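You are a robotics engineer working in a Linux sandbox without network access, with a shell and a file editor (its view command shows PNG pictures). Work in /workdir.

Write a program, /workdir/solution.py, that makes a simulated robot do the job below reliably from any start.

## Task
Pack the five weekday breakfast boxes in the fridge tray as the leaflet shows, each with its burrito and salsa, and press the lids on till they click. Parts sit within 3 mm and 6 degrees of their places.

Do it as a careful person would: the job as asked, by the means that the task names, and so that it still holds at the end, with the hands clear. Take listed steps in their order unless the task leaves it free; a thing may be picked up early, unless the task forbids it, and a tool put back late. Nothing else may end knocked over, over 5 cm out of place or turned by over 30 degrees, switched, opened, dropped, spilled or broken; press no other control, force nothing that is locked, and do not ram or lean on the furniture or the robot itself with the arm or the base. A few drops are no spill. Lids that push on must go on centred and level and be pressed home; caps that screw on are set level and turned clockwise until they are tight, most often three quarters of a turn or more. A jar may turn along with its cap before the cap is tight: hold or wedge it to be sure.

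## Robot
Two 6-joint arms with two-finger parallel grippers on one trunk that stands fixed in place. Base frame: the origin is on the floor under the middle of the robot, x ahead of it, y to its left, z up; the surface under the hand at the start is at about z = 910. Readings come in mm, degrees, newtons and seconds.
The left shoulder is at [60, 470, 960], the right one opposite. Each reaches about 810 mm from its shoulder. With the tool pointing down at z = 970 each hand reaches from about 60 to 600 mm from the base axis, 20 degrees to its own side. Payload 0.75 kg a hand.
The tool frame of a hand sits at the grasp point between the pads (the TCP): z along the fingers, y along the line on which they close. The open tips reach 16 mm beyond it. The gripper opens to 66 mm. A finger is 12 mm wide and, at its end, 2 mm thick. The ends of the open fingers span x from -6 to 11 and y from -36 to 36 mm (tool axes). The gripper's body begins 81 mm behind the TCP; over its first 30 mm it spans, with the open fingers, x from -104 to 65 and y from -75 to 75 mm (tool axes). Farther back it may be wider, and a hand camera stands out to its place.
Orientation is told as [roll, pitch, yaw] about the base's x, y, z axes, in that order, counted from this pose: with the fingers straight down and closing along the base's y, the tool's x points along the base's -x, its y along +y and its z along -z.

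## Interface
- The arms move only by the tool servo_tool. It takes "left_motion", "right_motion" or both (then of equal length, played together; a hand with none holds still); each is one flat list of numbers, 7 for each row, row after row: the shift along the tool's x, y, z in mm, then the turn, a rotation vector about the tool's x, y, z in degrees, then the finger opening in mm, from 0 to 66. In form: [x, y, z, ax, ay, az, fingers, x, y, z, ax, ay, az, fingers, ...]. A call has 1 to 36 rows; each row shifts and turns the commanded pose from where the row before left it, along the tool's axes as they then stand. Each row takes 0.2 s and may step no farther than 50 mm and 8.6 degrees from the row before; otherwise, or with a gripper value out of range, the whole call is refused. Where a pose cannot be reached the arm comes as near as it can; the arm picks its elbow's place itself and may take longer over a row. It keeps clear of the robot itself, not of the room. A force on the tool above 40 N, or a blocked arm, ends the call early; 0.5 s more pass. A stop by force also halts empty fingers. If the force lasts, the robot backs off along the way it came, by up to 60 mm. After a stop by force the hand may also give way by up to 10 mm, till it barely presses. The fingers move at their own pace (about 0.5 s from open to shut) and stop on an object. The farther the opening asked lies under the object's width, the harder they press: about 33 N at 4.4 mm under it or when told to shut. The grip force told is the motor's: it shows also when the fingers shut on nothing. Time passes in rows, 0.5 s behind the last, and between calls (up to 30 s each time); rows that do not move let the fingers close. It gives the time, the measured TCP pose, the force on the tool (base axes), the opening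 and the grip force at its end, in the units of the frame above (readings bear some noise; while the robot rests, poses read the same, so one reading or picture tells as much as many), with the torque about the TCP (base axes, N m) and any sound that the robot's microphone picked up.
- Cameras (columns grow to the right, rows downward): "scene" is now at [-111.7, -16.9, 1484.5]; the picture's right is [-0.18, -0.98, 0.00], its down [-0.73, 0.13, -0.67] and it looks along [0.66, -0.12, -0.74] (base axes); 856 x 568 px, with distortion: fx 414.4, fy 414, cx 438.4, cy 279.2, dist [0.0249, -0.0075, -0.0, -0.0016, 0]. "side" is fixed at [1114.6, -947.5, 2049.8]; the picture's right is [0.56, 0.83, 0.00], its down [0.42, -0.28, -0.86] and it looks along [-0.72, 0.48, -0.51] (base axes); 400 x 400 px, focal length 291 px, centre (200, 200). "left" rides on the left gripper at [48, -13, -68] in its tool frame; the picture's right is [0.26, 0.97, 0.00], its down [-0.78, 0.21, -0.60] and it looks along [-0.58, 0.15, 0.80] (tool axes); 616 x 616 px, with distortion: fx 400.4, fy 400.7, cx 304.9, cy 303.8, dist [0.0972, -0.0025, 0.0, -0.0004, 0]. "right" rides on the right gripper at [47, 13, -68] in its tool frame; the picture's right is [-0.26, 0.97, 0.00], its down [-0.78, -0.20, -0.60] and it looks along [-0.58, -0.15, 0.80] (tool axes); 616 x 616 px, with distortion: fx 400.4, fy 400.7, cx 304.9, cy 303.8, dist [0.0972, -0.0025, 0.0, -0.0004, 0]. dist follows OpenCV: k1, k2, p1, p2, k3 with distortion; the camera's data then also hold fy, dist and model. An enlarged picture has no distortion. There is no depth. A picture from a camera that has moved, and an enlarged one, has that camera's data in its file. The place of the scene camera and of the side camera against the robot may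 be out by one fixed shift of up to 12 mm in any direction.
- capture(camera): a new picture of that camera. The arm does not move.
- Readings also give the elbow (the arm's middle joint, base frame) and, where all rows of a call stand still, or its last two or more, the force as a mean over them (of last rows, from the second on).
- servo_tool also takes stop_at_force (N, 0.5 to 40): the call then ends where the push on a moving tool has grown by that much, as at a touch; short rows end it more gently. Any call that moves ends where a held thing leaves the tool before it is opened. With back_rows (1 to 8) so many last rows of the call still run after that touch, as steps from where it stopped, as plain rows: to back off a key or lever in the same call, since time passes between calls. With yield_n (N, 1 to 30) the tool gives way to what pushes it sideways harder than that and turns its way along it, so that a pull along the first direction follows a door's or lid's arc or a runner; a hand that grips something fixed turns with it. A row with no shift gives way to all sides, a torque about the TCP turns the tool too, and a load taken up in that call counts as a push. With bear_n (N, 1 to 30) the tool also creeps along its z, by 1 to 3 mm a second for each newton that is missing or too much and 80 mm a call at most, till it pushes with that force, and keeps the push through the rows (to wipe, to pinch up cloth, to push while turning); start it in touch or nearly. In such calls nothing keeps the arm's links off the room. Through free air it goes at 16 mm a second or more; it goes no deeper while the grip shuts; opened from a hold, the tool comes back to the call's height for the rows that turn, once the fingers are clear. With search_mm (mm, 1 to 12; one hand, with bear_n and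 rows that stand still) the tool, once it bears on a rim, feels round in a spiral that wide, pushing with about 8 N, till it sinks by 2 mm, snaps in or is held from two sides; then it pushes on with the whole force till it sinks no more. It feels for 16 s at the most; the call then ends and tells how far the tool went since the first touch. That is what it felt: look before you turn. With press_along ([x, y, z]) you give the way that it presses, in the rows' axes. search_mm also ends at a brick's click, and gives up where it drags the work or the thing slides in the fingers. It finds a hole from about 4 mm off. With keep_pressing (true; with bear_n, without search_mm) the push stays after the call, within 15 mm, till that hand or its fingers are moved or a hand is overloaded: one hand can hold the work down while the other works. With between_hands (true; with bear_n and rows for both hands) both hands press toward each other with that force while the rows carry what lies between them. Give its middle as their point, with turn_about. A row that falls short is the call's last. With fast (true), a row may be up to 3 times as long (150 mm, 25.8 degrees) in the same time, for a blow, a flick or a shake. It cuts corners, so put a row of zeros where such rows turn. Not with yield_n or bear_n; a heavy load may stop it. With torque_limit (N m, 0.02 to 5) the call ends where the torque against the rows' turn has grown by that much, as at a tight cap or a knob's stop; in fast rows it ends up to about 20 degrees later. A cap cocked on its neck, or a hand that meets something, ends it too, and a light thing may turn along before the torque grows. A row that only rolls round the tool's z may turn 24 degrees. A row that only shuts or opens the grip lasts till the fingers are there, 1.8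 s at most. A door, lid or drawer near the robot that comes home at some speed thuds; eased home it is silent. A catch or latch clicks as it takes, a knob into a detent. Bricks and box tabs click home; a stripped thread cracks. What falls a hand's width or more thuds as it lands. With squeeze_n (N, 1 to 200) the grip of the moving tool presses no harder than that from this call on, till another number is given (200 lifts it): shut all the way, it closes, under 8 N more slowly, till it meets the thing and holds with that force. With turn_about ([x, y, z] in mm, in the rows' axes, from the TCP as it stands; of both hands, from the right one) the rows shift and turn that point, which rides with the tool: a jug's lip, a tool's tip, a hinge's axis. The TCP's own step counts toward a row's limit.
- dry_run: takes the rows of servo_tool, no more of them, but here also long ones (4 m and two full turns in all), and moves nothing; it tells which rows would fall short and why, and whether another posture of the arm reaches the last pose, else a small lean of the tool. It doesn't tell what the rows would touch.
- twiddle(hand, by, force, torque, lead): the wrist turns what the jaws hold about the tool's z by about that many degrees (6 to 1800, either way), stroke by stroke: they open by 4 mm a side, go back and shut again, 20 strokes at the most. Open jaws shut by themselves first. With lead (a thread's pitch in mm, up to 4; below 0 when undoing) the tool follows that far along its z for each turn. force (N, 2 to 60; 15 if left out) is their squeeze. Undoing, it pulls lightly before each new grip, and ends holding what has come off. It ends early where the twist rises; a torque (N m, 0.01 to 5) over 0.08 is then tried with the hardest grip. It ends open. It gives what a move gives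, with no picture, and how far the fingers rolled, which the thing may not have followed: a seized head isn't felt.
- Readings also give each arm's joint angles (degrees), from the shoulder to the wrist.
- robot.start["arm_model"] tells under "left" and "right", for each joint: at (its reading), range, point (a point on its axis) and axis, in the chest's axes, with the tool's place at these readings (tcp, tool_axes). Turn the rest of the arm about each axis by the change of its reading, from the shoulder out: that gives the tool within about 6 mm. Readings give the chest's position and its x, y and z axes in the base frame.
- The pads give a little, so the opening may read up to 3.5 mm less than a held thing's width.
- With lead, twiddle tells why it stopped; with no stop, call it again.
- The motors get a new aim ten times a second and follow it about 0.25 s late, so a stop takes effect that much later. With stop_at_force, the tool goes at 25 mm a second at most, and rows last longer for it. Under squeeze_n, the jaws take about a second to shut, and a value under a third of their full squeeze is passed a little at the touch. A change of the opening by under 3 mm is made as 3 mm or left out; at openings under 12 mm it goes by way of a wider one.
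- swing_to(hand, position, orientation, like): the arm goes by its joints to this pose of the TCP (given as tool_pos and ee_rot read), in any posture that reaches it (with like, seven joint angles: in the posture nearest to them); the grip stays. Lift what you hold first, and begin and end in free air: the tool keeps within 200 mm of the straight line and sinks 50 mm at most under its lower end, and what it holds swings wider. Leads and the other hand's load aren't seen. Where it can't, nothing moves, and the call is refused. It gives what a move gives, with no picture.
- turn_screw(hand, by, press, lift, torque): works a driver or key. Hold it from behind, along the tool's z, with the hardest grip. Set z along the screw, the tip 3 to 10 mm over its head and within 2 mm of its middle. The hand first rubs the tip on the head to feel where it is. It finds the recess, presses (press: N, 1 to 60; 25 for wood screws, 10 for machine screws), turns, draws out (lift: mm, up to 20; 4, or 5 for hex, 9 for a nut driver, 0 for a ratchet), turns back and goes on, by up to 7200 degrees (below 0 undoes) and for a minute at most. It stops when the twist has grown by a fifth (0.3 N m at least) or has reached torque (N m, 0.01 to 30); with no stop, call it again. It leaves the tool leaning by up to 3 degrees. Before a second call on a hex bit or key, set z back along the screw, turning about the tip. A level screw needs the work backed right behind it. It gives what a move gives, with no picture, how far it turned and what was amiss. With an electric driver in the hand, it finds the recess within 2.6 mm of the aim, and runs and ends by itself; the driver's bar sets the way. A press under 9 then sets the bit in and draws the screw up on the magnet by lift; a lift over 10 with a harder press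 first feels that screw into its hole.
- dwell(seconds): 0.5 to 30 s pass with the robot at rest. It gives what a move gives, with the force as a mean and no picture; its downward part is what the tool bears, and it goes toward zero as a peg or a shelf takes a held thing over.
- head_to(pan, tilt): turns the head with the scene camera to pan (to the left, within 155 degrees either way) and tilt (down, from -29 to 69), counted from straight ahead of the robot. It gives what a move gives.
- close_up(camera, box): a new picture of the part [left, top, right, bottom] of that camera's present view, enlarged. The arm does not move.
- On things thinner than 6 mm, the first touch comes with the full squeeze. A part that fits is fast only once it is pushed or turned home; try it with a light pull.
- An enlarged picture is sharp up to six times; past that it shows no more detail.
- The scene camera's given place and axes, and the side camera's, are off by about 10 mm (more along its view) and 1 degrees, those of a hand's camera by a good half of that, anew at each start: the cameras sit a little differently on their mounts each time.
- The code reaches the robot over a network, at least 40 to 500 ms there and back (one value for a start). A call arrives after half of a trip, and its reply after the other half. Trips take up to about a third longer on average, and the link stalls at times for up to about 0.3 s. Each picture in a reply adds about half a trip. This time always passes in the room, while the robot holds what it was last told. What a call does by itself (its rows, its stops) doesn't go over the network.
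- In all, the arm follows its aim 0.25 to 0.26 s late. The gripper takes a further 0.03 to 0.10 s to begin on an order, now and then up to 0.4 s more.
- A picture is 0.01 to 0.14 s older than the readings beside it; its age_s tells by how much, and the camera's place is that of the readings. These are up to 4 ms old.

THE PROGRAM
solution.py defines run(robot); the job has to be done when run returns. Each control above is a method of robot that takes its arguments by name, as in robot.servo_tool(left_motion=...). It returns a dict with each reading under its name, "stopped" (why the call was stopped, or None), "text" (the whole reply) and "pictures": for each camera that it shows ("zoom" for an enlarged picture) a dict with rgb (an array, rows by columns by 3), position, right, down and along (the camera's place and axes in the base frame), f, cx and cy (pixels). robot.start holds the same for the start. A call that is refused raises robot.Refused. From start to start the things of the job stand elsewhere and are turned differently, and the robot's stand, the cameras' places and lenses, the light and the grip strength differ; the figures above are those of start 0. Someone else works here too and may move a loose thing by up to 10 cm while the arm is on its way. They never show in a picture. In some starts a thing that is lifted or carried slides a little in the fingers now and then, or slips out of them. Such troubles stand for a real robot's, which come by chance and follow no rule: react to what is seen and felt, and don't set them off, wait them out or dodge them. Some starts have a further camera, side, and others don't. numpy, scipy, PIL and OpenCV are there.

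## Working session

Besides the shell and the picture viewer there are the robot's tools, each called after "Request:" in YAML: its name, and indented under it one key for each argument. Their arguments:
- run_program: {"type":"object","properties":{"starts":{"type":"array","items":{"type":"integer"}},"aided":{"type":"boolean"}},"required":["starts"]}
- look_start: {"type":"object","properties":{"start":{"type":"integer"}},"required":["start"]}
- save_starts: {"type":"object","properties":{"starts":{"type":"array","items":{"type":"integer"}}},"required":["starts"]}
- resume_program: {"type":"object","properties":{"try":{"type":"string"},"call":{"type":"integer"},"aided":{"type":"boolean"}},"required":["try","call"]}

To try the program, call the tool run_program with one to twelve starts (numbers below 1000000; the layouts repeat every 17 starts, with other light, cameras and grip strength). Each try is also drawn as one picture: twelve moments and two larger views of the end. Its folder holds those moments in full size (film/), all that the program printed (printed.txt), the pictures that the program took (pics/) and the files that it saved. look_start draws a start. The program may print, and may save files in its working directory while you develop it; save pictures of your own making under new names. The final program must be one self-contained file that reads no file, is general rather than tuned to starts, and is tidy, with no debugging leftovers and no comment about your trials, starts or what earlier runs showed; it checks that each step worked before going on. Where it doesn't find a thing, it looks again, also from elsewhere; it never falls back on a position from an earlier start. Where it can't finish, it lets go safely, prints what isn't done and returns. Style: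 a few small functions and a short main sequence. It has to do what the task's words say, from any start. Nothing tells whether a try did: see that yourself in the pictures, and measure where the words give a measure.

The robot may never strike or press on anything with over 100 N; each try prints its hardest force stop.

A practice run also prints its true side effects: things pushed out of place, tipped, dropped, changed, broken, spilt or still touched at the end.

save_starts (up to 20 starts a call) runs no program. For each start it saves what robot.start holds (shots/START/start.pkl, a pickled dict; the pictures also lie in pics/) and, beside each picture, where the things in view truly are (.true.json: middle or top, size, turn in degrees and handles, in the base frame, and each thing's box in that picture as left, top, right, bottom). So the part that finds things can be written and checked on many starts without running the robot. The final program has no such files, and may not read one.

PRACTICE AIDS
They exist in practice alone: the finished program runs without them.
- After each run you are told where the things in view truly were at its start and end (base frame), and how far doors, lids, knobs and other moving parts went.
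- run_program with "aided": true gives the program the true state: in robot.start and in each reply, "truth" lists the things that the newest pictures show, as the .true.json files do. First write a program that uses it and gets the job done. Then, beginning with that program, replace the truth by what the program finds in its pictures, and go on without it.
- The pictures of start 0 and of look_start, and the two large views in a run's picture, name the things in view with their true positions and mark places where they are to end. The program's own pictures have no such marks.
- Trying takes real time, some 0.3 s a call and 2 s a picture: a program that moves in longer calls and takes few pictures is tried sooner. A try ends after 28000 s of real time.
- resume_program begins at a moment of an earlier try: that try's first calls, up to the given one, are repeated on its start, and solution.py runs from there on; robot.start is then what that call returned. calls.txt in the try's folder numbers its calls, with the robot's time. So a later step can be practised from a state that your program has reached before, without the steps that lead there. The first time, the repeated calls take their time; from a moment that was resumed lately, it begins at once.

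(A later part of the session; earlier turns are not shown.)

```bash
cd /workdir && cat p/c_view.py p/d_world.py p/e_find.py
```

```text
# ---------------------------------------------------------------- measuring in a picture

def sample(image, uv, method=cv2.INTER_LINEAR):
    uv = uv.astype(np.float32)
    return cv2.remap(image, uv[..., 0], uv[..., 1], method)


class View:
    """A picture from a hand camera, with the arm's readings beside it."""

    def __init__(self, shot, reply, hand):
        self.lens = shot['pictures'][hand]
        self.hand, self.q, self.opening = hand, joints(reply, hand), reply[hand + '_opening']
        self.rgb = cv2.GaussianBlur(self.lens['rgb'].astype(np.float32), (0, 0), 0.7)
        self.free = np.pad(np.ones(np.subtract(self.rgb.shape[:2], 12), np.uint8), 6)
        self.slopes = {}

    def project(self, points):
        """Pixels of points in the camera's frame; those beside or behind it land far outside."""
        lens, (k1, k2, p1, p2, k3) = self.lens, self.lens['dist']
        depth = np.maximum(points[..., 2], norm(points[..., :2], axis=-1) / 3 + 1e-6)
        x, y = points[..., 0] / depth, points[..., 1] / depth
        r = np.minimum(x * x + y * y, 1.5)
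        radial = 1 + r * (k1 + r * (k2 + r * k3))
        return np.stack([lens['f'] * (x * radial + 2 * p1 * x * y + p2 * (r + 2 * x * x)) + lens['cx'],
                         lens['fy'] * (y * radial + 2 * p2 * x * y + p1 * (r + 2 * y * y)) + lens['cy']], -1)

    def hide(self, mask, points, margin):
        """Clears the convex hull of points in the camera's frame from a mask."""
        hull = cv2.convexHull(self.project(points).round().astype(np.int32))
        cv2.fillConvexPoly(mask, hull, 0)
        cv2.polylines(mask, [hull], True, 0, 2 * margin + 1)

    def hide_fingers(self, tool):
        blade = [(7.4, -.2, 16.2), (-2.3, -.2, 16.2), (7.4, 2.3, 16.2), (18, 24, -35), (-22.5, 5.5, -40),
                 (-36, 7, -70), (-20, 30, -60)]
        root = [(x, y, z) for x, z in ((15, -27), (18, -60), (-20, -60)) for y in (8, 50)]
        for corners, s in product((blade, root), (1, -1)):
            self.hide(self.free, apply(tool, np.add(corners, [0, self.opening / 2, 0]) * [1, s, 1]), 7)
        self.slopes = {}

    def slope(self, blur):
        """The colour gradients along columns and rows, relative to the brightness."""
        if blur not in self.slopes:
            weight = cv2.GaussianBlur(self.free.astype(np.float32), (0, 0), blur)[..., None] + 1e-6
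            smooth = cv2.GaussianBlur(self.rgb * self.free[..., None], (0, 0), blur) / weight
            scale = blur / 8 * self.free[..., None] / (smooth.mean(2, keepdims=True) + 15)
            self.slopes[blur] = [cv2.Sobel(smooth, -1, *order) * scale for order in ((1, 0), (0, 1))]
        return self.slopes[blur]

    def trace(self, edges, T):
        """Where edge samples lie in the picture, their outward normals, and how a twist moves them."""
        points = edges[:, :3]
        steps = [edges[:, 3:6] / norm(edges[:, 3:6], axis=1)[:, None], edges[:, 6:9]]
        steps += [0 * points + e for e in np.eye(3)] + [np.radians(np.cross(e, points)) for e in np.eye(3)]
        uv = self.project(apply(T, points))
        moves = (self.project(apply(T, points + 0.01 * np.array(steps))) - uv) / 0.01
        normal = moves[0][:, ::-1] * [1, -1] / (norm(moves[0], axis=1)[:, None] + 1e-9)
        normal *= -np.sign((normal * moves[1]).sum(1))[:, None]
        return uv, normal, moves[2:].transpose(1, 2, 0)

    def shows(self, uv):
        column, row = uv.round().clip(0, len(self.free) - 1).astype(int).T
        return self.free[row, column] > 0

    def contrast(self, uv, normal, hues, reach):
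        """How much each hue falls off outward, at each pixel within reach along the normals."""
        across = uv[:, None] + np.arange(-reach - 1, reach + 2)[:, None] * normal[:, None]
        along = normal[:, None, ::-1] * [1, -1]
        strip = sum(sample(self.rgb, across + k * along) for k in (-5, -3, -1, 1, 3, 5)) / 6
        level = (strip * hues[:, None]).sum(2)
        return (level[:, :-2] - level[:, 2:]) / (strip.mean((1, 2))[:, None] + 15)

    def nearest_edges(self, uv, normal, hues, reach):
        """The shift along each normal to the likeliest edge; NaN where there is none."""
        c = self.contrast(uv, normal, hues, reach)
        left, middle, right = c[:, :-2], c[:, 1:-1], c[:, 2:]
        shifts = np.arange(1 - reach, reach)
        merit = middle * ((middle >= left) & (middle > right) & (middle > .05)) * np.exp(-(shifts / reach) ** 2)
        at = np.arange(len(c)), merit.argmax(1)
        fine = (left[at] - right[at]) / np.minimum(left[at] - 2 * middle[at] + right[at], -1e-6) / 2
        shift = shifts[at[1]] + fine.clip(-.5, .5)
        return np.where((merit[at] > 0) & self.shows(uv + shift[:, None] * normal), shift, np.nan)


def search_edges(view, edges, T, spread):
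    """The twist, drawn from the covariance spread, that lays the edges best on the picture."""
    uv, normal, motion = view.trace(edges, T)
    near = np.flatnonzero((abs(uv - 308) < 340).all(1))
    near = near[::len(near) // 100 + 1]
    best, root = np.zeros(6), np.linalg.cholesky(spread)
    if len(near) == 0:
        return best
    uv, normal, motion, hues = uv[near], normal[near], motion[near], edges[near, 9:]
    pixels = np.median(norm(motion @ root, axis=(1, 2)))
    for blur, scale in ((5, 1.4), (3, .45), (2, .15)):
        if pixels * scale < blur / 2:
            continue
        draws = best + scale * np.random.default_rng(0).normal(size=(3000, 6)) @ root.T
        draws[0] = best
        at = uv + np.einsum('nij,dj->dni', motion, draws, optimize=True)
        fall = -sum(np.einsum('dnc,nc->dn', sample(slope, at, cv2.INTER_NEAREST), hues * normal[:, [i]])
                    for i, slope in enumerate(view.slope(blur)))
        score = fall.clip(0, .12).mean(1) - 3e-4 * (np.linalg.solve(root, draws.T) ** 2).sum(0)
        best = draws[score.argmax()]
    return best


class Fit:
    """A pose fitted to a picture: T in the camera's frame, and how well the picture supports it."""

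    def __init__(self, view, model, T, spread, grain):
        """model(T) gives the edges seen at a pose, which are soft by grain mm; spread is the covariance about T."""
        prior, stiffness = T, np.pad(inv(spread), (0, 1)) + np.diag([0] * 6 + [4])
        self.T, self.seen, self.match = T @ twist(search_edges(view, model(T), T, spread)), 0, 0
        for reach in (8, 5, 4):
            edges = model(self.T)
            uv, normal, motion = view.trace(edges, self.T)
            keep = view.shows(uv)
            self.seen = keep.sum()
            if self.seen < 10:
                self.match = 0
                return
            pixels = np.maximum(grain * view.lens['f'] / apply(self.T, edges[keep, :3])[:, 2:], 1)
            shift = view.nearest_edges(uv[keep], normal[keep] * pixels, edges[keep, 9:], reach)
            found, shift = np.isfinite(shift), np.nan_to_num(shift)
            # The last column lets all edges swell or shrink a little, as blur makes them do.
            A = np.c_[np.einsum('ni,nij->nj', normal[keep] / pixels, motion[keep]), np.ones(self.seen)]
            offset, step = np.r_[untwist(inv(prior) @ self.T), 0], np.zeros(7)
            for scale in (reach / 2, reach / 4, reach / 4, reach / 5):
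                weight = 2 * found / (1 + ((shift - A @ step) / scale) ** 2) ** 2
                step = np.linalg.solve(A.T * weight @ A + stiffness, A.T * weight @ shift - stiffness @ offset)
            self.T = self.T @ twist(step[:6])
        residual = shift - A @ step
        self.edges, self.good = edges[keep], found & (abs(residual) < 1.5)
        self.match, self.share = self.good.mean(), self.seen / len(edges)
        ends = self.good[abs(self.edges[:, 6]) == 1]
        if len(ends) >= 8 and ends.mean() < .3:     # long sides alone also fit a part that has slid along them
            self.match = min(self.match, .35)
        H = A.T * weight @ A
        self.information = H[:6, :6] - np.outer(H[:6, 6], H[6, :6]) / (H[6, 6] + 4)
        self.pull = A[:, :6].T * weight @ residual


# ---------------------------------------------------------------- what is known of arms and parts

MOUNT = {hand: pose([47.5, -12.6 * s, -67.9], Rotation.from_matrix(
    [[.2558 * s, -.776, -.5766], [.9667, .2053 * s, .1527 * s], [0, -.5965, .8026]]).as_matrix())
    for hand, s in SIDE.items()}
# An arm's errors, as standard deviations: of its joint readings, of its shoulder's place, of its
# camera's mount, and a passing error of its tool.
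ARM_DOUBT = np.array([[1, .4, .5, 3, 2, 2], [4, 3, 1.5, .25, .25, .01], [4, 4, 4, .4, .4, .4],
                      [.5, .5, .5, .12, .12, .12]])
MODEL_DOUBT = np.array([.2, .2, .5, .25, .25, .1])
GRAIN = {'burrito': .7}       # the edge of its tape is soft


def resting(shift, yaw):
    """The doubt about a part that stands on something."""
    return np.array([shift, shift, .3, .2, .2, yaw])


class Part:
    def __init__(self, kind, hue, index):
        self.kind, self.hue, self.index = kind, hue, index
        self.base = None      # its pose when last set: in the room, or in the tool of the hand that holds it
        self.hand = None
        self.last = None      # where it was when it went astray
        self.day = None       # the day whose place it fills
        self.clicked = False
        self.tries = 0        # how often it was set in its place, or sought, in vain

    def __str__(self):
        return f'{self.hue} {self.kind}'


class World:
    """A Kalman filter over the errors of both arms and the poses of all parts."""

    def __init__(self):
        names = [('tray', 'grey')] + [(kind, hue) for kind, hues in LEAFLET.items() for hue in hues]
        self.parts = [Part(kind, hue, 48 + 6 * i + np.arange(6)) for i, (kind, hue) in enumerate(names)]
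        self.tray = self.parts[0]
        self.arm = dict(zip(SIDE, np.arange(48).reshape(2, 4, 6)))
        self.x = np.zeros(48 + 6 * len(names))
        self.P = np.diag(np.r_[ARM_DOUBT.flat, ARM_DOUBT.flat, np.ones(6 * len(names))] ** 2)
        self.last_q = {hand: np.zeros(6) for hand in SIDE}
        self.leaflet = (-260, 260)
        self.clicks = 0
        self.failed = []      # the grasps that came to nothing since the last good one

    def known(self):
        return [part for part in self.parts if part.base is not None]

    def standing(self):
        return [part for part in self.known() if part.hand is None]

    def filled(self, kind, day):
        return next((part for part in self.parts if (part.kind, part.day) == (kind, day)), None)

    def put(self, part, T, doubt, hand=None):
        part.base, part.hand = T, hand
        self.x[part.index] = self.P[part.index] = self.P[:, part.index] = 0
        self.loosen(part, doubt)

    def lose(self, part, near):
        part.last = pose([*near[:2, 3], TABLE])
        part.base = part.hand = part.day = None

    def loosen(self, part, doubt):
        """Allows for a move of the part: doubt is per axis, or a root of the covariance."""
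        root = np.diag(doubt) if np.ndim(doubt) == 1 else doubt
        self.P[np.ix_(part.index, part.index)] += root @ root.T

    def pose(self, part):
        return part.base @ twist(self.x[part.index])

    def errors(self, hand):
        offsets, foot, _, passing = self.x[self.arm[hand]]
        return offsets, pose(shoulder(hand)) @ twist(foot) @ pose(-shoulder(hand)), twist(passing)

    def tool(self, hand, q):
        """Where the tool truly is when the joints read q."""
        offsets, foot, passing = self.errors(hand)
        return foot @ forward(hand, q + offsets) @ passing

    def aim(self, hand, T):
        """What the joints read when the tool truly is at T."""
        offsets, foot, passing = self.errors(hand)
        return wrap(inverse(hand, inv(foot) @ T @ inv(passing)) - offsets)

    def wrist(self, hand, T):
        return wrist(hand, inv(self.errors(hand)[1]) @ T)

    def mount(self, hand):
        return MOUNT[hand] @ twist(self.x[self.arm[hand][2]])

    def camera(self, view):
        return self.tool(view.hand, view.q) @ self.mount(view.hand)

    def relative(self, view, part):
        """The pose of a part (None: the tool) in the camera's frame."""
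        if part is None:
            return inv(self.mount(view.hand))
        return inv(self.mount(view.hand) if part.hand else self.camera(view)) @ self.pose(part)

    def jacobian(self, view, part):
        back, J = inv(self.relative(view, part)), np.zeros((6, len(self.x)))
        for i in np.r_[self.arm[view.hand].flat, part.index if part else []].astype(int):
            self.x[i] += 1e-3
            D = back @ self.relative(view, part) * 1e3
            self.x[i] -= 1e-3
            J[:, i] = *D[:3, 3], *np.degrees([D[2, 1], D[0, 2], D[1, 0]])
        return J

    def arrive(self, view):
        """Lets the tool's passing error fade with the way that the arm has come."""
        passing = self.arm[view.hand][3]
        keep = np.exp(-norm(view.q - self.last_q[view.hand]) / 40)
        self.x[passing] *= keep
        self.P[passing] *= keep
        self.P[:, passing] *= keep
        self.P[passing, passing] += (1 - keep ** 2) * ARM_DOUBT[3] ** 2
        self.last_q[view.hand] = view.q

    def unhidden(self, view, part, edges, T):
        """Leaves out the edges that other parts hide."""
        points, keep = apply(T, edges[:, :3]), np.ones(len(edges), bool)
        if part.kind == 'box' and part.hand is None and self.pose(part)[2, 3] > TABLE + 3:
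            keep = edges[:, 2] > 0
        for other in self.known():
            if other in (part, self.tray) or other.hand not in (None, view.hand):
                continue
            back = inv(self.relative(view, other))
            eye, ends = back[:3, 3], apply(back, points)
            high = np.add(SIZE[other.kind], [1, 1, 0])
            bounds = (np.array([high * [-1, -1, 0], high])[:, None] - eye) / (ends - eye + 1e-9)
            enter, leave = bounds.min(0).max(1), bounds.max(0).min(1)
            keep &= (enter > leave) | (enter > 1) | (leave < 0)
        return edges[keep]

    def spread(self, view, part):
        """The covariance of the part's pose as this camera sees it."""
        J = self.jacobian(view, part)
        return J @ self.P @ J.T

    def fit(self, view, part):
        def model(T):
            if part is None:
                return finger_edges(view.opening)
            edges = part_edges(part.kind, part.hue, inv(T)[:3, 3])
            if part.kind == 'lid' and part.hand:      # it gives in the grip
                edges[:, 1] *= min(view.opening / 57.2, 1)
            return self.unhidden(view, part, edges, T)
        spread = self.spread(view, part) + np.diag(MODEL_DOUBT ** 2)
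        return Fit(view, model, self.relative(view, part), spread, GRAIN.get(part and part.kind, 0))

    def absorb(self, view, part, fit):
        soften = inv(np.eye(6) + fit.information * MODEL_DOUBT ** 2)
        information, start = soften @ fit.information, self.x.copy()
        for _ in range(2):
            J = self.jacobian(view, part)
            surprise = untwist(inv(self.relative(view, part)) @ fit.T) + J @ (self.x - start)
            gain = self.P @ J.T @ inv(np.eye(6) + information @ J @ self.P @ J.T)
            self.x = start + gain @ (information @ surprise + soften @ fit.pull)
        self.P = self.P - gain @ information @ J @ self.P
        self.P = (self.P + self.P.T) / 2


# ---------------------------------------------------------------- finding parts

HUE_RANGE = {'red': (-12, 13), 'orange': (14, 34), 'yellow': (37, 62), 'green': (105, 150), 'blue': (211, 232)}
# The coloured patch of each kind: half length, half width and the height at which to look for it.
PATCH = {'tray': (10.6, 29, 15), 'box': (83, 29, 18), 'burrito': (BAND, 21, 33), 'cup': (18, 18, 38),
         'lid': (86, 32, 14)}
LEANING = {'box': (4, 4), 'burrito': (1, 6), 'cup': (1, 1), 'lid': (3, 3)}     # roll and pitch on other things
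CELL = 2.0
COUNTER = (255, 870)


def corners(kind):
    length, width, height = SIZE[kind]
    return np.array([(x, y, z) for x in (length, -length) for y in (width, -width) for z in (0, height)])


def colour_map(view, hue):
    angle, saturation, value = cv2.split(cv2.cvtColor(view.rgb, cv2.COLOR_RGB2HSV))
    if hue == 'clear':
        blueness = 8 * (view.rgb[..., 2] - view.rgb[..., 0]) / (view.rgb.mean(2) + 15)
        return np.where(saturation < .35, blueness, np.median(blueness[saturation < .35]))
    low, high = HUE_RANGE[hue]
    return ((saturation - .33) / .12).clip(0, 1) * ((angle - low) % 360 < high - low) * (value > 20)


def patches(world, view, kind, hue, mask):
    """Where a patch of this kind and hue stands out in a plan view of the picture, best first."""
    length, width, height = PATCH[kind]
    camera, n = world.camera(view), 321
    axis = camera[:3, 2]
    centre = camera[:3, 3] + axis * (camera[2, 3] - TABLE - height) / max(-axis[2], .7)
    steps = (np.arange(n) - n // 2) * CELL
    grid = np.stack(np.broadcast_arrays(centre[0] + steps, centre[1] + steps[:, None], TABLE + height), -1)
    uv = view.project(apply(inv(camera), grid))
    seen = sample(mask, uv, cv2.INTER_NEAREST).astype(np.float32)
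    plan = np.dstack([sample(colour_map(view, hue), uv) * seen, seen])
    if hue != 'clear' and plan[..., 0].sum() * CELL ** 2 < length * width:
        return []
    best, yaws = np.zeros((n, n), np.float32), np.zeros((n, n))
    for yaw in [0] if kind == 'cup' else range(0, 180, 5):
        M = cv2.getRotationMatrix2D((n // 2, n // 2), yaw, 1)
        turned = cv2.warpAffine(plan, M, (n, n))
        sizes = [tuple(2 * round((half + rim) / CELL) + 1 for half in (length, width)) for rim in (-1, 3, 11)]
        inner, gap, outer = [cv2.boxFilter(turned, -1, size, normalize=False) for size in sizes]
        ring, share = outer - gap, inner[..., 1] / np.prod(sizes[0])
        score = (inner[..., 0] / (inner[..., 1] + 10) - ring[..., 0] / (ring[..., 1] + 10)) * share ** .5
        score = cv2.warpAffine(score * (share > .5), M, (n, n), flags=cv2.WARP_INVERSE_MAP | cv2.INTER_LINEAR)
        yaws[score > best], best = yaw, np.maximum(score, best)
    found, best = [], best * (grid[..., 0] > COUNTER[0])
    while best.max() > .3 and len(found) < 6:
        at = np.unravel_index(best.argmax(), best.shape)
        found.append(pose([*grid[at][:2], TABLE], turn(2, yaws[at])))
        local = abs(apply(inv(found[-1]), grid))
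        best[(local[..., 0] < length + 15) & (local[..., 1] < width + 15)] = 0
    return found


def tray_guesses(world, view, mask):
    """Tray poses from pairs of day labels."""
    labels = [(day, T[:3, 3]) for day, hue in enumerate(LEAFLET['box'])
              for T in patches(world, view, 'tray', hue, mask)[:2]]
    for first, a in labels:
        for second, b in labels:
            if second > first and abs(norm(a - b) / (second - first) / PITCH - 1) < .1:
                R = turn(2, np.degrees(np.arctan2(*(a - b)[1::-1])) - 90)
                middle = [np.mean(LABELS), (2 - (first + second) / 2) * PITCH, 0]
                yield pose((a + b) / 2 - R @ middle, R), resting(4, 4)


def foil(view, fit):
    """How much both ends of a supposed burrito look like crinkled foil."""
    x, y = np.meshgrid(np.arange(25, 44, 1.5), np.arange(-13, 14, 1.5))
    scores = []
    for s in (1, -1):
        uv = view.project(apply(fit.T, np.stack([s * x, y, 21 + np.sqrt(21 ** 2 - y * y)], -1)))
        if view.shows(uv.reshape(-1, 2)).mean() > .9:
            rgb = sample(view.rgb, uv)
            grey = rgb.min(2) > .6 * rgb.max(2)
            scores.append((abs(np.diff(np.log(rgb.mean(2) + 15), axis=1)) * grey[:, 1:]).mean())
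    return min(scores, default=0)


def saturation(view, fit):
    """How strongly coloured the inside of a supposed lid is."""
    uv = view.project(apply(fit.T, hull_points('lid') * [.8, .6, 0] + [0, 0, 14]))
    rgb = sample(view.rgb, uv[None, view.shows(uv)])[0] + 5
    return np.median(1 - rgb.min(1) / rgb.max(1))


def merit(view, part, fit):
    """How well a fit shows this part; zero if it does not."""
    if fit.match < .72 or fit.share < (.25 if part.kind == 'tray' else .55):
        return 0
    if part.kind == 'burrito':
        return fit.match + 5 * foil(view, fit)
    if part.kind == 'lid' and saturation(view, fit) > .3:
        return 0
    if part.kind in ('box', 'lid'):
        divider = fit.edges[:, 9:].min(1) > 0
        sides = [fit.good[(fit.edges[:, axis] == s) & ~divider] for axis in (6, 7) for s in (1, -1)]
        shown = [side.mean() for side in sides if len(side) >= 6]
        if len(shown) < 3 or min(shown) < .4 or (part.kind == 'box' and fit.good[divider].sum() < 7):
            return 0
    return fit.good.sum()


def adopt(world, view, part, guesses):
    """Takes the best of some guessed poses as the part's, if the picture bears it out."""
    best = (0,)
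    for T, doubt in guesses:
        world.put(part, T, doubt)
        fit = world.fit(view, part)
        best = max(best, (merit(view, part, fit), T, doubt, fit), key=lambda entry: entry[0])
    part.base = None
    if best[0]:
        world.put(part, best[1], best[2] + resting(100, 30))
        world.absorb(view, part, best[3])


def part_guesses(world, view, kind, T):
    """Poses for a patch at T, with their doubts: on the counter, or, if it has fallen there, on other things."""
    eye = world.camera(view)[:3, 3]
    for height, yaw in product((0, 7, 15, 26, 37, 48), {'box': (0, 180), 'burrito': (0, 90)}.get(kind, (0,))):
        shift = (eye - T[:3, 3]) * [1, 1, 0] * height / (eye[2] - TABLE - PATCH[kind][2]) + [0, 0, height]
        guess = pose(shift) @ T @ pose([0, 0, 0], turn(2, yaw))
        tops = [world.pose(other)[2, 3] + SIZE[other.kind][2] - TABLE for other in beneath(world, kind, guess, -2.5)]
        if height == 0:
            yield guess, resting(4, 4)
        elif height < max(tops, default=0) + 5:
            yield guess, np.array([4, 4, 4, *LEANING[kind], 4])


def unexplained(world, view, kind, hue):
    """A mask of the picture without the known things that look like this part."""
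    mask = view.free.copy()
    for other in world.known():
        if other.hand not in (None, view.hand):
            continue
        T = world.relative(view, other)
        if other.hue == hue or other.hand or kind in ('tray', 'lid'):
            view.hide(mask, apply(T, corners(other.kind)), 0)
        elif other is world.tray:
            y = (2 - LEAFLET['box'].index(hue)) * PITCH
            view.hide(mask, apply(T, np.array(list(product(LABELS, (y - 29, y + 29), [15])))), 2)
    return mask


def discover(world, view):
    """Looks in a picture for the parts whose place is unknown."""
    if world.tray.base is None:
        adopt(world, view, world.tray, tray_guesses(world, view, unexplained(world, view, 'tray', None)))
    for kind, hue in dict.fromkeys((part.kind, part.hue) for part in world.parts[1:] if part.base is None):
        if kind == 'lid' and world.tray.base is None:         # its empty pockets look like lids
            continue
        for T in patches(world, view, kind, hue, unexplained(world, view, kind, hue)):
            missing = [p for p in world.parts if (p.kind, p.hue) == (kind, hue) and p.base is None]
            if missing:
                adopt(world, view, missing[0], list(part_guesses(world, view, kind, T)))


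def track(world, view, part, leeway=None):
    """Updates a part from a picture, allowing for a move by leeway; gives the fit, None if too little shows."""
    uv = view.project(apply(world.relative(view, part), corners(part.kind)))
    if (uv.max(0) < 0).any() or (uv.min(0) > 616).any():
        return None
    fit = world.fit(view, part)
    if fit.seen < 20:
        return None
    if fit.match < .8 and leeway is not None:
        before = world.P.copy()
        world.loosen(part, leeway)
        moved = world.fit(view, part)
        if moved.match > max(.78, fit.match + .15) and moved.share > (.15 if part.hand else .4):
            fit = moved
        else:
            world.P = before
    if fit.match > (.75 if part.hand else .6):
        world.absorb(view, part, fit)
    elif fit.match < .4 and fit.share > .6 and leeway is not None and not part.hand:
        world.lose(part, world.pose(part))
    return fit


def observe(world, view):
    """Updates the world from one picture, and gives the fits of the standing parts that it shows."""
    world.arrive(view)
    if np.trace(world.spread(view, None)[:3, :3]) > .3:
        fit = world.fit(view, None)
        if fit.match > .85:
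            world.absorb(view, None, fit)
    view.hide_fingers(world.relative(view, None))
    fits = {part: track(world, view, part, resting(6, 4) if part.day is None and part is not world.tray else None)
            for part in world.standing() if part.day is None or part.kind == 'box'}
    discover(world, view)
    return {part: fit for part, fit in fits.items() if fit and fit.match > .6}
```

```bash
cd /workdir && cat p/f_plan.py p/g_move.py
```

```text
# ---------------------------------------------------------------- planning grasps

TIP = np.array([2.5, 0, 16.2])            # the middle between the fingertips, in the tool's frame
REACH = 602.5                             # from the shoulder to the wrist, just short of a straight arm
LOWEST, HIGHEST = np.array([-170, -98, 10, -168, 14, -172]), np.array([170, 64, 165, 168, 121, 172])
OPEN = 66.0
TILTS = (-28, -15, 0, 10, 20, 28, 35, 41, 46, 51, 55)
WIDTH = {'box': 57, 'burrito': 41, 'cup': 42.5, 'lid': 57.5}   # between the fingers
DROP = {'burrito': 4.5}                   # let go this high: the fingers don't fit between it and its box
SEAT = {'box': (0, 0, 0), 'burrito': (25.5, 0, 2.5), 'cup': (-56.5, 0, 2.5), 'lid': (0, 0, 26.5)}   # in a box
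SYMMETRY = {'box': [0], 'burrito': [0, 180], 'cup': range(0, 360, 10), 'lid': [0, 180]}
BODY = np.array([(x, y, z) for x in (-35, 35) for y in range(-75, 76, 25) for z in (-81, -110)]
                + [(x, y, z) for x, z in ((65, -62), (65, -85), (45, -55), (-65, -100), (-83, -97), (-101, -94),
                                          (-110, -117)) for y in (-24, 0, 24)]
                + [(x, y, z) for x in (-38, 38) for y in (-35, 35) for z in (-150, -200, -240)], float)


@cache
def hand_points(opening):
    """Points on the hand, and the clearance that each should keep."""
    fingers = [(x, s * (opening / 2 + y), TIP[2] - d) for d in (0, 3, 6, 9, 12, 16, 20, 25, 32, 42, 56, 75)
               for x in (-2.3 - .36 * d, 7.4 + .2 * d) for y in (.1 * d, 2.3 + .43 * min(d, 50)) for s in (1, -1)]
    points = np.vstack([fingers, BODY])
    return points, np.minimum(.05 * (TIP[2] - points[:, 2]), 5)


def distance(kind, points):
    """How far points in a part's frame lie outside the part."""
    length, width, height = SIZE[kind]
    x, y, z = np.moveaxis(points, -1, 0)
    side = np.hypot(x, y) - width if kind == 'cup' else np.maximum(abs(x) - length, abs(y) - width)
    if kind != 'box':
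        return np.maximum(side + 3.5 * (kind == 'lid') * (z > 10), z - height)
    wall = np.maximum(abs(side + 1 + .09 * (height - z).clip(0)) - 1, z - height)
    divider = np.maximum(np.maximum(abs(x - DIVIDER) - 1.5, z - 28), side)
    return np.minimum(np.minimum(wall, divider), np.maximum(side, z - 3))


def leaflet_span(world):
    """Between which y of the tray's frame the leaflet can stand, given the parts beside it."""
    right, left = -260, 260
    for part in world.standing():
        points = apply(inv(world.pose(world.tray)) @ world.pose(part), hull_points(part.kind))
        for y in points[points[:, 0] > 115, 1]:
            right, left = (right, min(left, y - 8)) if y > 0 else (max(right, y + 8), left)
    return right, left


def room_distance(world, points):
    """How far points keep from the counter, the wall, and the leaflet that leans behind the tray."""
    tray = pose([545, 0, TABLE]) if world.tray.base is None else world.pose(world.tray)
    x, y, z = np.moveaxis(apply(inv(tray), points), -1, 0)
    leaflet = np.maximum(np.maximum((108 + .3 * z - x) * .95, z - 320),
                         np.maximum(y - world.leaflet[1], world.leaflet[0] - y))
    return np.minimum(np.minimum(leaflet, z), COUNTER[1] - points[..., 0])


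def clearance(world, points, skip=()):
    """The distance of each point from the nearest thing in the room."""
    least = room_distance(world, points)
    for part in world.standing():
        T = world.pose(part)
        near = (points[..., 2] < T[2, 3] + 70) & (abs(points[..., :2] - T[:2, 3]).max(-1) < max(SIZE[part.kind]) + 50)
        if part not in skip and near.any():
            least[near] = np.minimum(least[near], distance(part.kind, apply(inv(T), points[near])))
    return least


def hull_points(kind):
    """Points round the underside of a part."""
    length, width, _ = SIZE[kind]
    return np.array([(x, y, 0) for x in np.linspace(-length, length, 9) for y in (-width, 0, width)])


class Grasp:
    """A way to hold a part: T is the tool's pose in the part's frame."""

    def __init__(self, hand, x, y, lowest, yaw, tilt, width, cost, spin=0, way=None):
        R = attitude(yaw, tilt) @ turn(2, spin)
        self.T = pose([x, y, lowest + abs(R[2]) @ [4.85, width / 2, 0]] - R @ TIP, R)
        self.hand, self.width, self.way = hand, width, way
        self.opening = min(width + (18 if width < 10 else 14), OPEN)
        self.cost = cost + (8 - tilt / 10 if tilt < 0 else (abs(tilt - 30) / 20) ** 2)


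@cache
def grasps(kind):
    pinches = [(x, y * np.sign(yaw), z, yaw, 3, z / 4) for x in (-81, DIVIDER, 81) for y, z in ((0, 20), (10, 20), (0, 26))
               for yaw in (90, -90) if x != DIVIDER or z == 20]
    pinches += [(x, y, 22, yaw, 3, 7) for x in (-56, 56) for y in (-28, 28) for yaw in (0, 180)]
    spots = {'box': [(x, 0, 18, yaw, WIDTH[kind], (x / 60) ** 2) for x in range(-60, 61, 15) for yaw in (0, 180)] + pinches,
             'burrito': [(3, 0, 25, 0, WIDTH[kind], 0)],
             'cup': [(0, 0, 31.5, 0, WIDTH[kind], 0)],
             'lid': [(x, 0, 13, skew, WIDTH[kind], (x / 40) ** 2 + abs(skew))
                     for x in (-60, -45, -30, 45, 60) for skew in (0, -4, 4)]}[kind]
    options = [Grasp(hand, x, y, z, yaw, tilt, width, cost)
               for hand in SIDE for x, y, z, yaw, width, cost in spots for tilt in TILTS]
    options = [grasp for grasp in options if distance(kind, apply(grasp.T, hand_points(grasp.opening)[0])).min() > .9]
    if kind == 'burrito':             # in a box, the fingers wedge in beside it and push it to the middle
        for hand, y, tilt in product(SIDE, np.arange(-4.5, 5, 1.5), TILTS):
            options.append(Grasp(hand, 3, y, 25.5, 0, tilt, WIDTH[kind], 12))
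            options[-1].opening = 44
    return options


@cache
def presses():
    """Ways to set the shut fingertips on the middle of a lid, the more upright the better."""
    return [Grasp(hand, 0, 0, SIZE['lid'][2], yaw, tilt, 0, tilt / 20)
            for hand in SIDE for yaw in range(0, 180, 10) for tilt in TILTS if tilt >= 0]


@cache
def rakes():
    """Ways to draw a lid nearer: hooked behind its far edge, or, farther off, pushed at its end by one finger."""
    options = []
    for hand, s in product(SIDE, (1, -1)):
        for tilt, over, skew in product((45, 50, 55, 59, 62), (9, 16), range(-40, 41, 10)):
            depth = (over - 2.5) * np.tan(np.radians(79 - tilt))
            options.append(Grasp(hand, 58 * s, 28.4 + over, 28 - depth, skew - 90, -tilt, 0,
                                 abs(skew) / 20 - min(depth, 7), way=(0, -90, 0)))
        options += [Grasp(hand, 62 * s, -8, 14, skew - 90, -tilt, OPEN - 3, 8 + abs(skew) / 10, 28 * s, (-50 * s, -42, 0))
                    for tilt in (55, 60, 64) for skew in (-10, 0, 10)]
    return [rake for rake in options if distance('lid', apply(rake.T, hand_points(rake.width + 3)[0])).min() > -1.5]


def strain(world, hand, tools):
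    """What it costs an arm to bring its tool to these poses; infinite if it can't."""
    q = world.aim(hand, tools)
    w = world.wrist(hand, tools)
    spare = REACH - norm(w, axis=-1)
    play = np.minimum(q - LOWEST, HIGHEST - q).min(-1)
    able = (spare > 0) & (play > 0) & (norm(w[..., :2], axis=-1) > 190)
    return np.where(able, 5 * np.exp(-abs(spare) / 12) + 2 * np.exp(-abs(play) / 3), np.inf)


class Spot:
    """A place for a part, with the cost of each grasp there. picking: the fingers open wide there."""

    def __init__(self, world, part, T, options, picking, cost=0):
        self.world, self.part, self.T, self.options, self.picking = world, part, T, options, picking
        self.variants = T @ pose([0, 0, 0], turn(2, np.array(SYMMETRY[part.kind])))
        self.tools = self.variants[:, None] @ np.array([grasp.T for grasp in options])
        self.costs, self.checked = np.full(self.tools.shape[:2], float(cost)), False
        for hand in SIDE:
            own = np.array([grasp.hand == hand for grasp in options])
            self.costs[:, own] += strain(world, hand, self.tools[:, own])

    def check(self):
        """Adds the cost of coming near other things."""
        openings = np.array([grasp.opening if self.picking else grasp.width + 3 for grasp in self.options])
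        for opening in set(openings):
            which = np.isfinite(self.costs) & (openings == opening)
            points, margin = hand_points(opening)
            points = apply(raised(self.tools[which], 0 if self.picking else DROP.get(self.part.kind, 0)), points)
            slack = (clearance(self.world, points, [self.part]) - margin).min(1)
            self.costs[which] += np.where(slack > -1, 2 * np.exp(-slack.clip(-1) / 2), np.inf)
        self.checked = True
        return self

    def tool(self, index):
        return self.tools[self.costs[:, index].argmin(), index]


def beneath(world, kind, T, room):
    """The standing things that, seen from above, come nearer than room to a part at T."""
    points = apply(T, hull_points(kind))
    return [other for other in world.standing()
            if distance(other.kind, apply(inv(world.pose(other)), points) * [1, 1, 0]).min() < room]


def is_free(world, part, T):
    points = apply(T, hull_points(part.kind) + [0, 0, 11])
    allowed = {part, world.tray} if T[2, 3] > TABLE + 1 else {part}
    inside = points[:, 0].min() > COUNTER[0] + 8 and abs(points[:, 1]).max() < 530
    return inside and room_distance(world, points).min() > 10 and allowed.issuperset(beneath(world, part.kind, T, 10))


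def stages(world, part):
    """Free places where a part can be set down for a new grasp: on the counter, a box also on the tray."""
    step = {'box': 30, 'burrito': 30, 'cup': 360, 'lid': 15}[part.kind]
    yaws = range(0, 360 if part.kind == 'box' else 180, step)
    side = np.sign(world.pose(part)[1, 3]) if part.hand is None else SIDE[part.hand]
    places = [(x, y) for x in (310, 350, 385) for y in range(-120, 121, 40)]
    places += [(x, side * y) for x in (360, 440, 520, 600) for y in (280, 360, 440)]
    poses = [pose([x, y, TABLE], turn(2, yaw)) for x, y in places for yaw in yaws]
    if part.kind == 'box':
        poses += [world.pose(world.tray) @ pose([x, y, 15], turn(2, s * yaw))
                  for yaw, rows in ((90, (-40, -10)), (60, (-10,)), (120, (-10,))) for s in (1, -1)
                  for x in rows for y in np.arange(-3, 4) * PITCH / 2 if yaw == 90 or y % PITCH == 0]
    return [T for T in poses if is_free(world, part, T)]


def plan(world, part, goal, legs=3):
    """The cheapest way to the goal in up to so many carries: its cost, first grasp and first two spots."""
    options = grasps(part.kind)
    fees = np.array([grasp.cost + 3 * world.failed.count(grasp) + 10 for grasp in options])
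    start = Spot(world, part, world.pose(part), options, True).check()
    end = Spot(world, part, goal, options, False).check()
    held, final = start.costs.min(0) + fees, end.costs.min(0)
    if np.isinf(held.min() + final.min()):
        return np.inf, None, None, None
    direct = held + final
    if direct.min() < 22 or legs == 1:
        return direct.min(), options[direct.argmin()], start, end
    spots = [Spot(world, part, T, options, True) for T in stages(world, part)]
    while True:
        table = np.array([spot.costs.min(0) for spot in spots] + [final + np.inf])
        best, reached, trail = (direct.min(), [direct.argmin()], []), held, []
        for _ in range(legs - 1):
            came_by = (reached + table).argmin(1)
            onward = (reached + table).min(1)[:, None] + table + fees
            trail.append((onward.argmin(0), came_by))
            reached = onward.min(0)
            if (reached + final).min() < best[0]:
                best = ((reached + final).min(), [(reached + final).argmin()], [])
                for left_from, grasp_before in reversed(trail):
                    best[2].insert(0, spots[left_from[best[1][0]]])
                    best[1].insert(0, grasp_before[left_from[best[1][0]]])
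        unchecked = [spot for spot in best[2] if not spot.checked]
        if not unchecked:
            return best[0], options[best[1][0]], start, (best[2] + [end])[0]
        for spot in unchecked:
            spot.check()


def seats(world, kind, day):
    """Where a part belongs on this day, going by the tray's pocket and by the box that stands in it."""
    pocket = world.pose(world.tray) @ pose([8.3, (2 - day) * PITCH, 6])
    box = pocket if kind == 'box' else world.pose(world.filled('box', day))
    return [T @ pose(SEAT[kind]) for T in (box if kind == 'lid' else pocket, box)]


def goal_pose(world, kind, day):
    return between(*seats(world, kind, day), .5)


# ---------------------------------------------------------------- moving an arm

GIVE = np.array([.2, .15, .09, .3, .3, .3])          # how far each joint yields, in degrees per N m
FRICTION = np.array([.15, .17, .12, .2, .17, .22])    # how far each trails its command, unloaded
MOST = np.array([.3, .5, 2, .4, 1, .5])               # the largest miss that is put down to such lag
TUCKED = np.array([0, 0, 92, 0, 70, 0])
SAFE = TABLE + 72                                    # nothing on the counter stands as high as this


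def torques(hand, q, push):
    """The joints' load from the arm's weight, and from pushing on something with the tool."""
    T, axes, points = chain(hand, q)
    elbow, centre, z = points[2], points[3], T[:3, 2]
    masses = [(.8, .3 * points[1] + .7 * elbow, 2), (.73, .35 * elbow + .65 * centre, 3), (.12, centre + 50 * z, 5),
              (.85, centre + 115 * z - 12 * T[:3, 0], 6)]
    loads = [(at, [0, 0, -9.81 * mass], count) for mass, at, count in masses] + [(T[:3, 3], -np.asarray(push), 6)]
    return sum((axes * np.cross(at - points, force)).sum(1) * (np.arange(6) < count) for at, force, count in loads) / 1e3


def eased(count):
    return (1 - np.cos(np.pi * np.arange(1, count + 1) / count)) / 2


def between(A, B, share):
    R = cv2.Rodrigues(np.radians(untwist(inv(A) @ B)[3:]) * share)[0]
    return pose(A[:3, 3] + share * (B[:3, 3] - A[:3, 3]), A[:3, :3] @ R)


def fewest_moves(J, miss, exact):
    """Joint changes that undo a miss; each joint that moves brings an error of its own, so few do."""
    best = (np.inf,)
    for use in product((0, 1), (1,), *[(0, 1)] * 4):
        A = J * use
        step = np.linalg.solve(A.T @ A + np.eye(6) / 2, exact * use / 2 - A.T @ miss)
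        cost = norm(miss + J @ step) ** 2 + np.dot(use, [1.2, 0, 1.2, .4, .3, .2]) + norm(step - exact) ** 2 / 2
        if sum(use) > 1 and cost < best[0]:
            best = (cost, step * [1, 0, 1, 1, 1, 1])
    return best[1]


class Trouble(Exception):
    """A step did not go as planned."""


class Arm:
    """Drives one arm by true tool poses, making up for its sag and for the friction in its joints."""

    def __init__(self, robot, world, hand):
        self.robot, self.world, self.hand = robot, world, hand
        self.reply, self.q = robot.start, joints(robot.start, hand)
        self.sent = None                  # the commanded pose; None while it is not known
        self.opening, self.view = OPEN, None
        self.origin = None                # the pose at which the load was taken up
        self.trim = np.zeros((2, 6))      # the lag that the model misses, for each sense and joint

    def call(self, name, **arguments):
        try:
            reply = getattr(self.robot, name)(**arguments)
        except self.robot.Refused as refusal:
            raise Trouble(refusal) from None
        self.world.clicks += any(sound in reply['text'] for sound in ('snap', 'click'))
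        if name != 'capture':
            self.reply, self.q = reply, joints(reply, self.hand)
        return reply

    def read(self, name):
        return self.reply[f'{self.hand}_{name}']

    def pose(self):
        return self.world.tool(self.hand, self.q)

    def load(self):
        return next((part for part in self.world.known() if part.hand == self.hand), None)

    def command(self, q, sense=0, push=(0, 0, 0)):
        """The angles to ask for to bring the joints to q, moving in these senses (0: staying put)."""
        load = torques(self.hand, q, push)
        trim = (self.trim[0] * (1 - sense) + self.trim[1] * (1 + sense)) / 2
        return q - GIVE * load + sense * (FRICTION + .075 * abs(load)) + trim

    def swing(self, q):
        """Commands these joint angles outright, which makes the commanded pose known."""
        T = forward(self.hand, q)
        self.call('swing_to', hand=self.hand, position=T[:3, 3].tolist(), like=np.insert(q, 2, 0).tolist(),
                  orientation=Rotation.from_matrix(T[:3, :3] @ DOWN).as_euler('xyz', degrees=True).tolist())
        self.sent = T

    def send(self, commands, **options):
        """Commands these joint angles one after the other (None: the same again)."""
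        if self.sent is None:
            self.call('servo_tool', **{self.hand + '_motion': [*25 * self.pose()[2, :3], 0, 0, 0, self.opening]})
            self.swing(self.command(self.q))
        rows = []
        for q in commands:
            T = self.sent if q is None else forward(self.hand, q)
            step = untwist(inv(self.sent) @ T)
            count = int(max(norm(step[:3]) / 48, norm(step[3:]) / 8.3)) + 1
            way = [self.sent] + [between(self.sent, T, k / count) for k in range(1, count + 1)]
            rows += [[*untwist(inv(A) @ B), self.opening] for A, B in zip(way, way[1:])]
            self.sent = T
        for chunk in np.array_split(rows, (len(rows) + 35) // 36):
            if self.call('servo_tool', **{self.hand + '_motion': chunk.ravel().tolist()}, **options)['stopped']:
                self.sent = None
                raise Trouble(self.reply['stopped'])

    def follow(self, path, learn=.2, push=(0, 0, 0)):
        """Moves through joint readings and ends with the joints at ease; learns how they trail."""
        commands, last, sense = [], self.q.copy(), np.zeros(6, int)
        for q in path:
            moving = abs(q - last) > .02
            sense[moving], last[moving] = np.sign(q - last)[moving], q[moving]
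            commands.append(self.command(q, sense, push))
        self.send(commands + [commands[-1]] * 2 + [self.command(path[-1], 0, push)])
        share = np.where(sense, learn * np.array([1 - sense / 3, 1 + sense / 3]) * .75, .8)
        self.trim += share * (path[-1] - self.q).clip(-MOST, MOST)

    def probes(self):
        """The points, in the tool's frame, whose places matter most."""
        part = self.load()
        if part is None:
            return TIP + np.array([(0, 0, 0), (0, 35, 0), (0, -35, 0), (0, 0, 0)])
        length = SIZE[part.kind][0]
        return apply(self.world.pose(part), np.array([(length, 0, 0), (-length, 0, 0), (0, 30, 0), (0, -30, 0)]))

    def misses(self, q, T):
        """How far the probes lie, at joint readings q, from their places at T."""
        return apply(self.world.tool(self.hand, q), self.probes()) - apply(T, self.probes())

    def levelled(self, T, height=0):
        """The joint readings once the shoulder alone has brought the tool to this height over T."""
        q, radius = self.q.copy(), norm((apply(T, self.probes()).mean(0) - shoulder(self.hand))[:2])
        for _ in range(4):
            q[1] += np.degrees((self.misses(q, T)[:, 2].mean() - height) / radius)
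        return q

    def hover(self, T, height):
        """The pose to which the shoulder alone lifts the tool from T."""
        radius = norm((T[:3, 3] - shoulder(self.hand))[:2])
        return self.world.tool(self.hand, self.world.aim(self.hand, T) - [0, np.degrees(height / radius), 0, 0, 0, 0])

    def astray(self, T):
        """By how much the shoulder alone would miss T."""
        return norm(self.misses(self.levelled(T), T) * [1, 1, .5], axis=1).max()

    def settle(self, T, tolerance=.8):
        """Sets the other joints so that the shoulder alone can lower the tool to T; gives the error left."""
        for attempt in range(8):
            if self.astray(T) < tolerance + .1 * attempt or attempt == 7:
                return self.astray(T)
            q = self.levelled(T)
            miss = self.misses(q, T)
            J = np.array([(self.misses(q + e, T) - miss).ravel() for e in np.eye(6)]).T
            self.follow([self.q + fewest_moves(J, miss.ravel(), self.world.aim(self.hand, T) - q)], .6)

    def stroke(self, T, height=0, tolerance=np.inf):
        """Moves the shoulder alone to a height over T; gives the error in height that is left."""
        errors = []
        for attempt in range(4):
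            way = self.levelled(T, height) - self.q
            self.follow(self.q + eased(int(abs(way[1]) / .7) + 1)[:, None] * way, .5 * (tolerance < np.inf))
            errors.append(self.misses(self.q, T)[:, 2].mean() - height)
            blocked = attempt and min(errors) > 6
            if blocked or abs(errors[-1]) < tolerance + .6 * attempt:
                break
        return errors[-1]

    def bear(self, force):
        """Pushes straight down on what the tool touches, swelling to this force and fading again."""
        light, full = [self.command(self.q, 0, (0, 0, -push)) for push in (force / 2, force)]
        self.send([light, full] + [None] * 4 + [light, self.command(self.q)])

    def within_reach(self, T):
        """The pose, drawn level toward the shoulder if it lies too far."""
        w = self.world.wrist(self.hand, T)
        room = np.sqrt(max((REACH + .5) ** 2 - w[2] ** 2, 0))
        return pose([*(w[:2] * min(room / norm(w[:2]) - 1, 0)), 0]) @ T

    def straight(self, A, B, step):
        count = int(max(norm(B[:3, 3] - A[:3, 3]), 4 * norm(untwist(inv(A) @ B)[3:])) / step * 1.5) + 1
        return [self.within_reach(between(A, B, share)) for share in eased(count)]

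    def points(self):
        """Points on the hand and on what it holds, in the tool's frame."""
        part, points = self.load(), hand_points(OPEN)[0]
        return np.vstack([points, apply(self.world.pose(part), hull_points(part.kind))]) if part else points

    def above(self, T):
        """The pose, lifted until the hand and its load pass over everything."""
        return self.within_reach(raised(T, max(SAFE - apply(T, self.points())[:, 2].min(), 0)))

    def arcs(self, A, B):
        """Ways from A to B round the shoulder that keep a load nearly level, the plainest first."""
        ends = []
        for T in (A, B):
            w = wrist(self.hand, T)
            angles = Rotation.from_matrix(T[:3, :3] @ np.diag([1, -1, -1])).as_euler('ZXY', degrees=True)
            ends.append(np.r_[np.degrees(np.arctan2(w[1], w[0])), norm(w[:2]), w[2], angles])
        start, change = ends[0], ends[1] - ends[0]
        short = wrap(change[3])
        for draw, change[3] in product((0, 50, 110), (short, short - 360 * np.sign(short))):
            share = eased(int(max(norm(A[:3, 3] - B[:3, 3]) / 28, abs(change[3]) / 5.5, draw / 10, 4)) + 1)
            azimuth, radius, z, yaw, roll, pitch = (start + share[:, None] * change).T
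            R = attitude(yaw, -pitch, roll)
            w = turn(2, azimuth)[:, :, 0] * (radius - draw * np.sin(np.pi * share))[:, None] + z[:, None] * [0, 0, 1]
            yield pose(shoulder(self.hand) + w + HAND * R[:, :, 2], R)

    def detours(self, A, B):
        """Ways from A to B joint by joint, with the arm drawn in more and more."""
        ends = self.world.aim(self.hand, np.array([A, B]))
        for share in (0, .25, .5, .75, 1):
            stops = [ends[0], *(ends + share * (TUCKED - ends) * [0, 1, 1, 1, 1, 0]), ends[1]]
            yield [self.world.tool(self.hand, a + part * (b - a)) for a, b in zip(stops, stops[1:])
                   for part in eased(int(abs((b - a) / [2.5, 3, 4, 5, 5, 6]).max()) + 1)]

    def travel(self, T):
        """Goes up, over everything and down to T."""
        here = self.pose()
        A, B, points = self.above(here), self.above(T), self.points()
        needed = min(room_distance(self.world, apply(np.array([A, B]), points)).min() - 2, 12)
        for route in (*self.arcs(A, B), *self.detours(A, B)):
            route = np.array([A] + [self.above(stop) for stop in route])
            q = self.world.aim(self.hand, route)
            excess = np.maximum(LOWEST - q, q - HIGHEST).clip(0)
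            if (excess < excess[0] + 2.5).all() and abs(np.diff(q, axis=0)).max() < 35 \
                    and room_distance(self.world, apply(route, points)).min() > needed:
                self.trim *= .5
                way = [*self.straight(here, A, 22), *route[1:], *self.straight(B, T, 22)]
                return self.follow(self.world.aim(self.hand, np.array(way)))
        raise Trouble(f'the {self.hand} arm has no clear way')

    def fingers(self, opening, **options):
        self.opening = opening
        self.send([None] * 2, **options)

    def look(self):
        self.view = View(self.call('capture', camera=self.hand), self.reply, self.hand)
        return observe(self.world, self.view)
```

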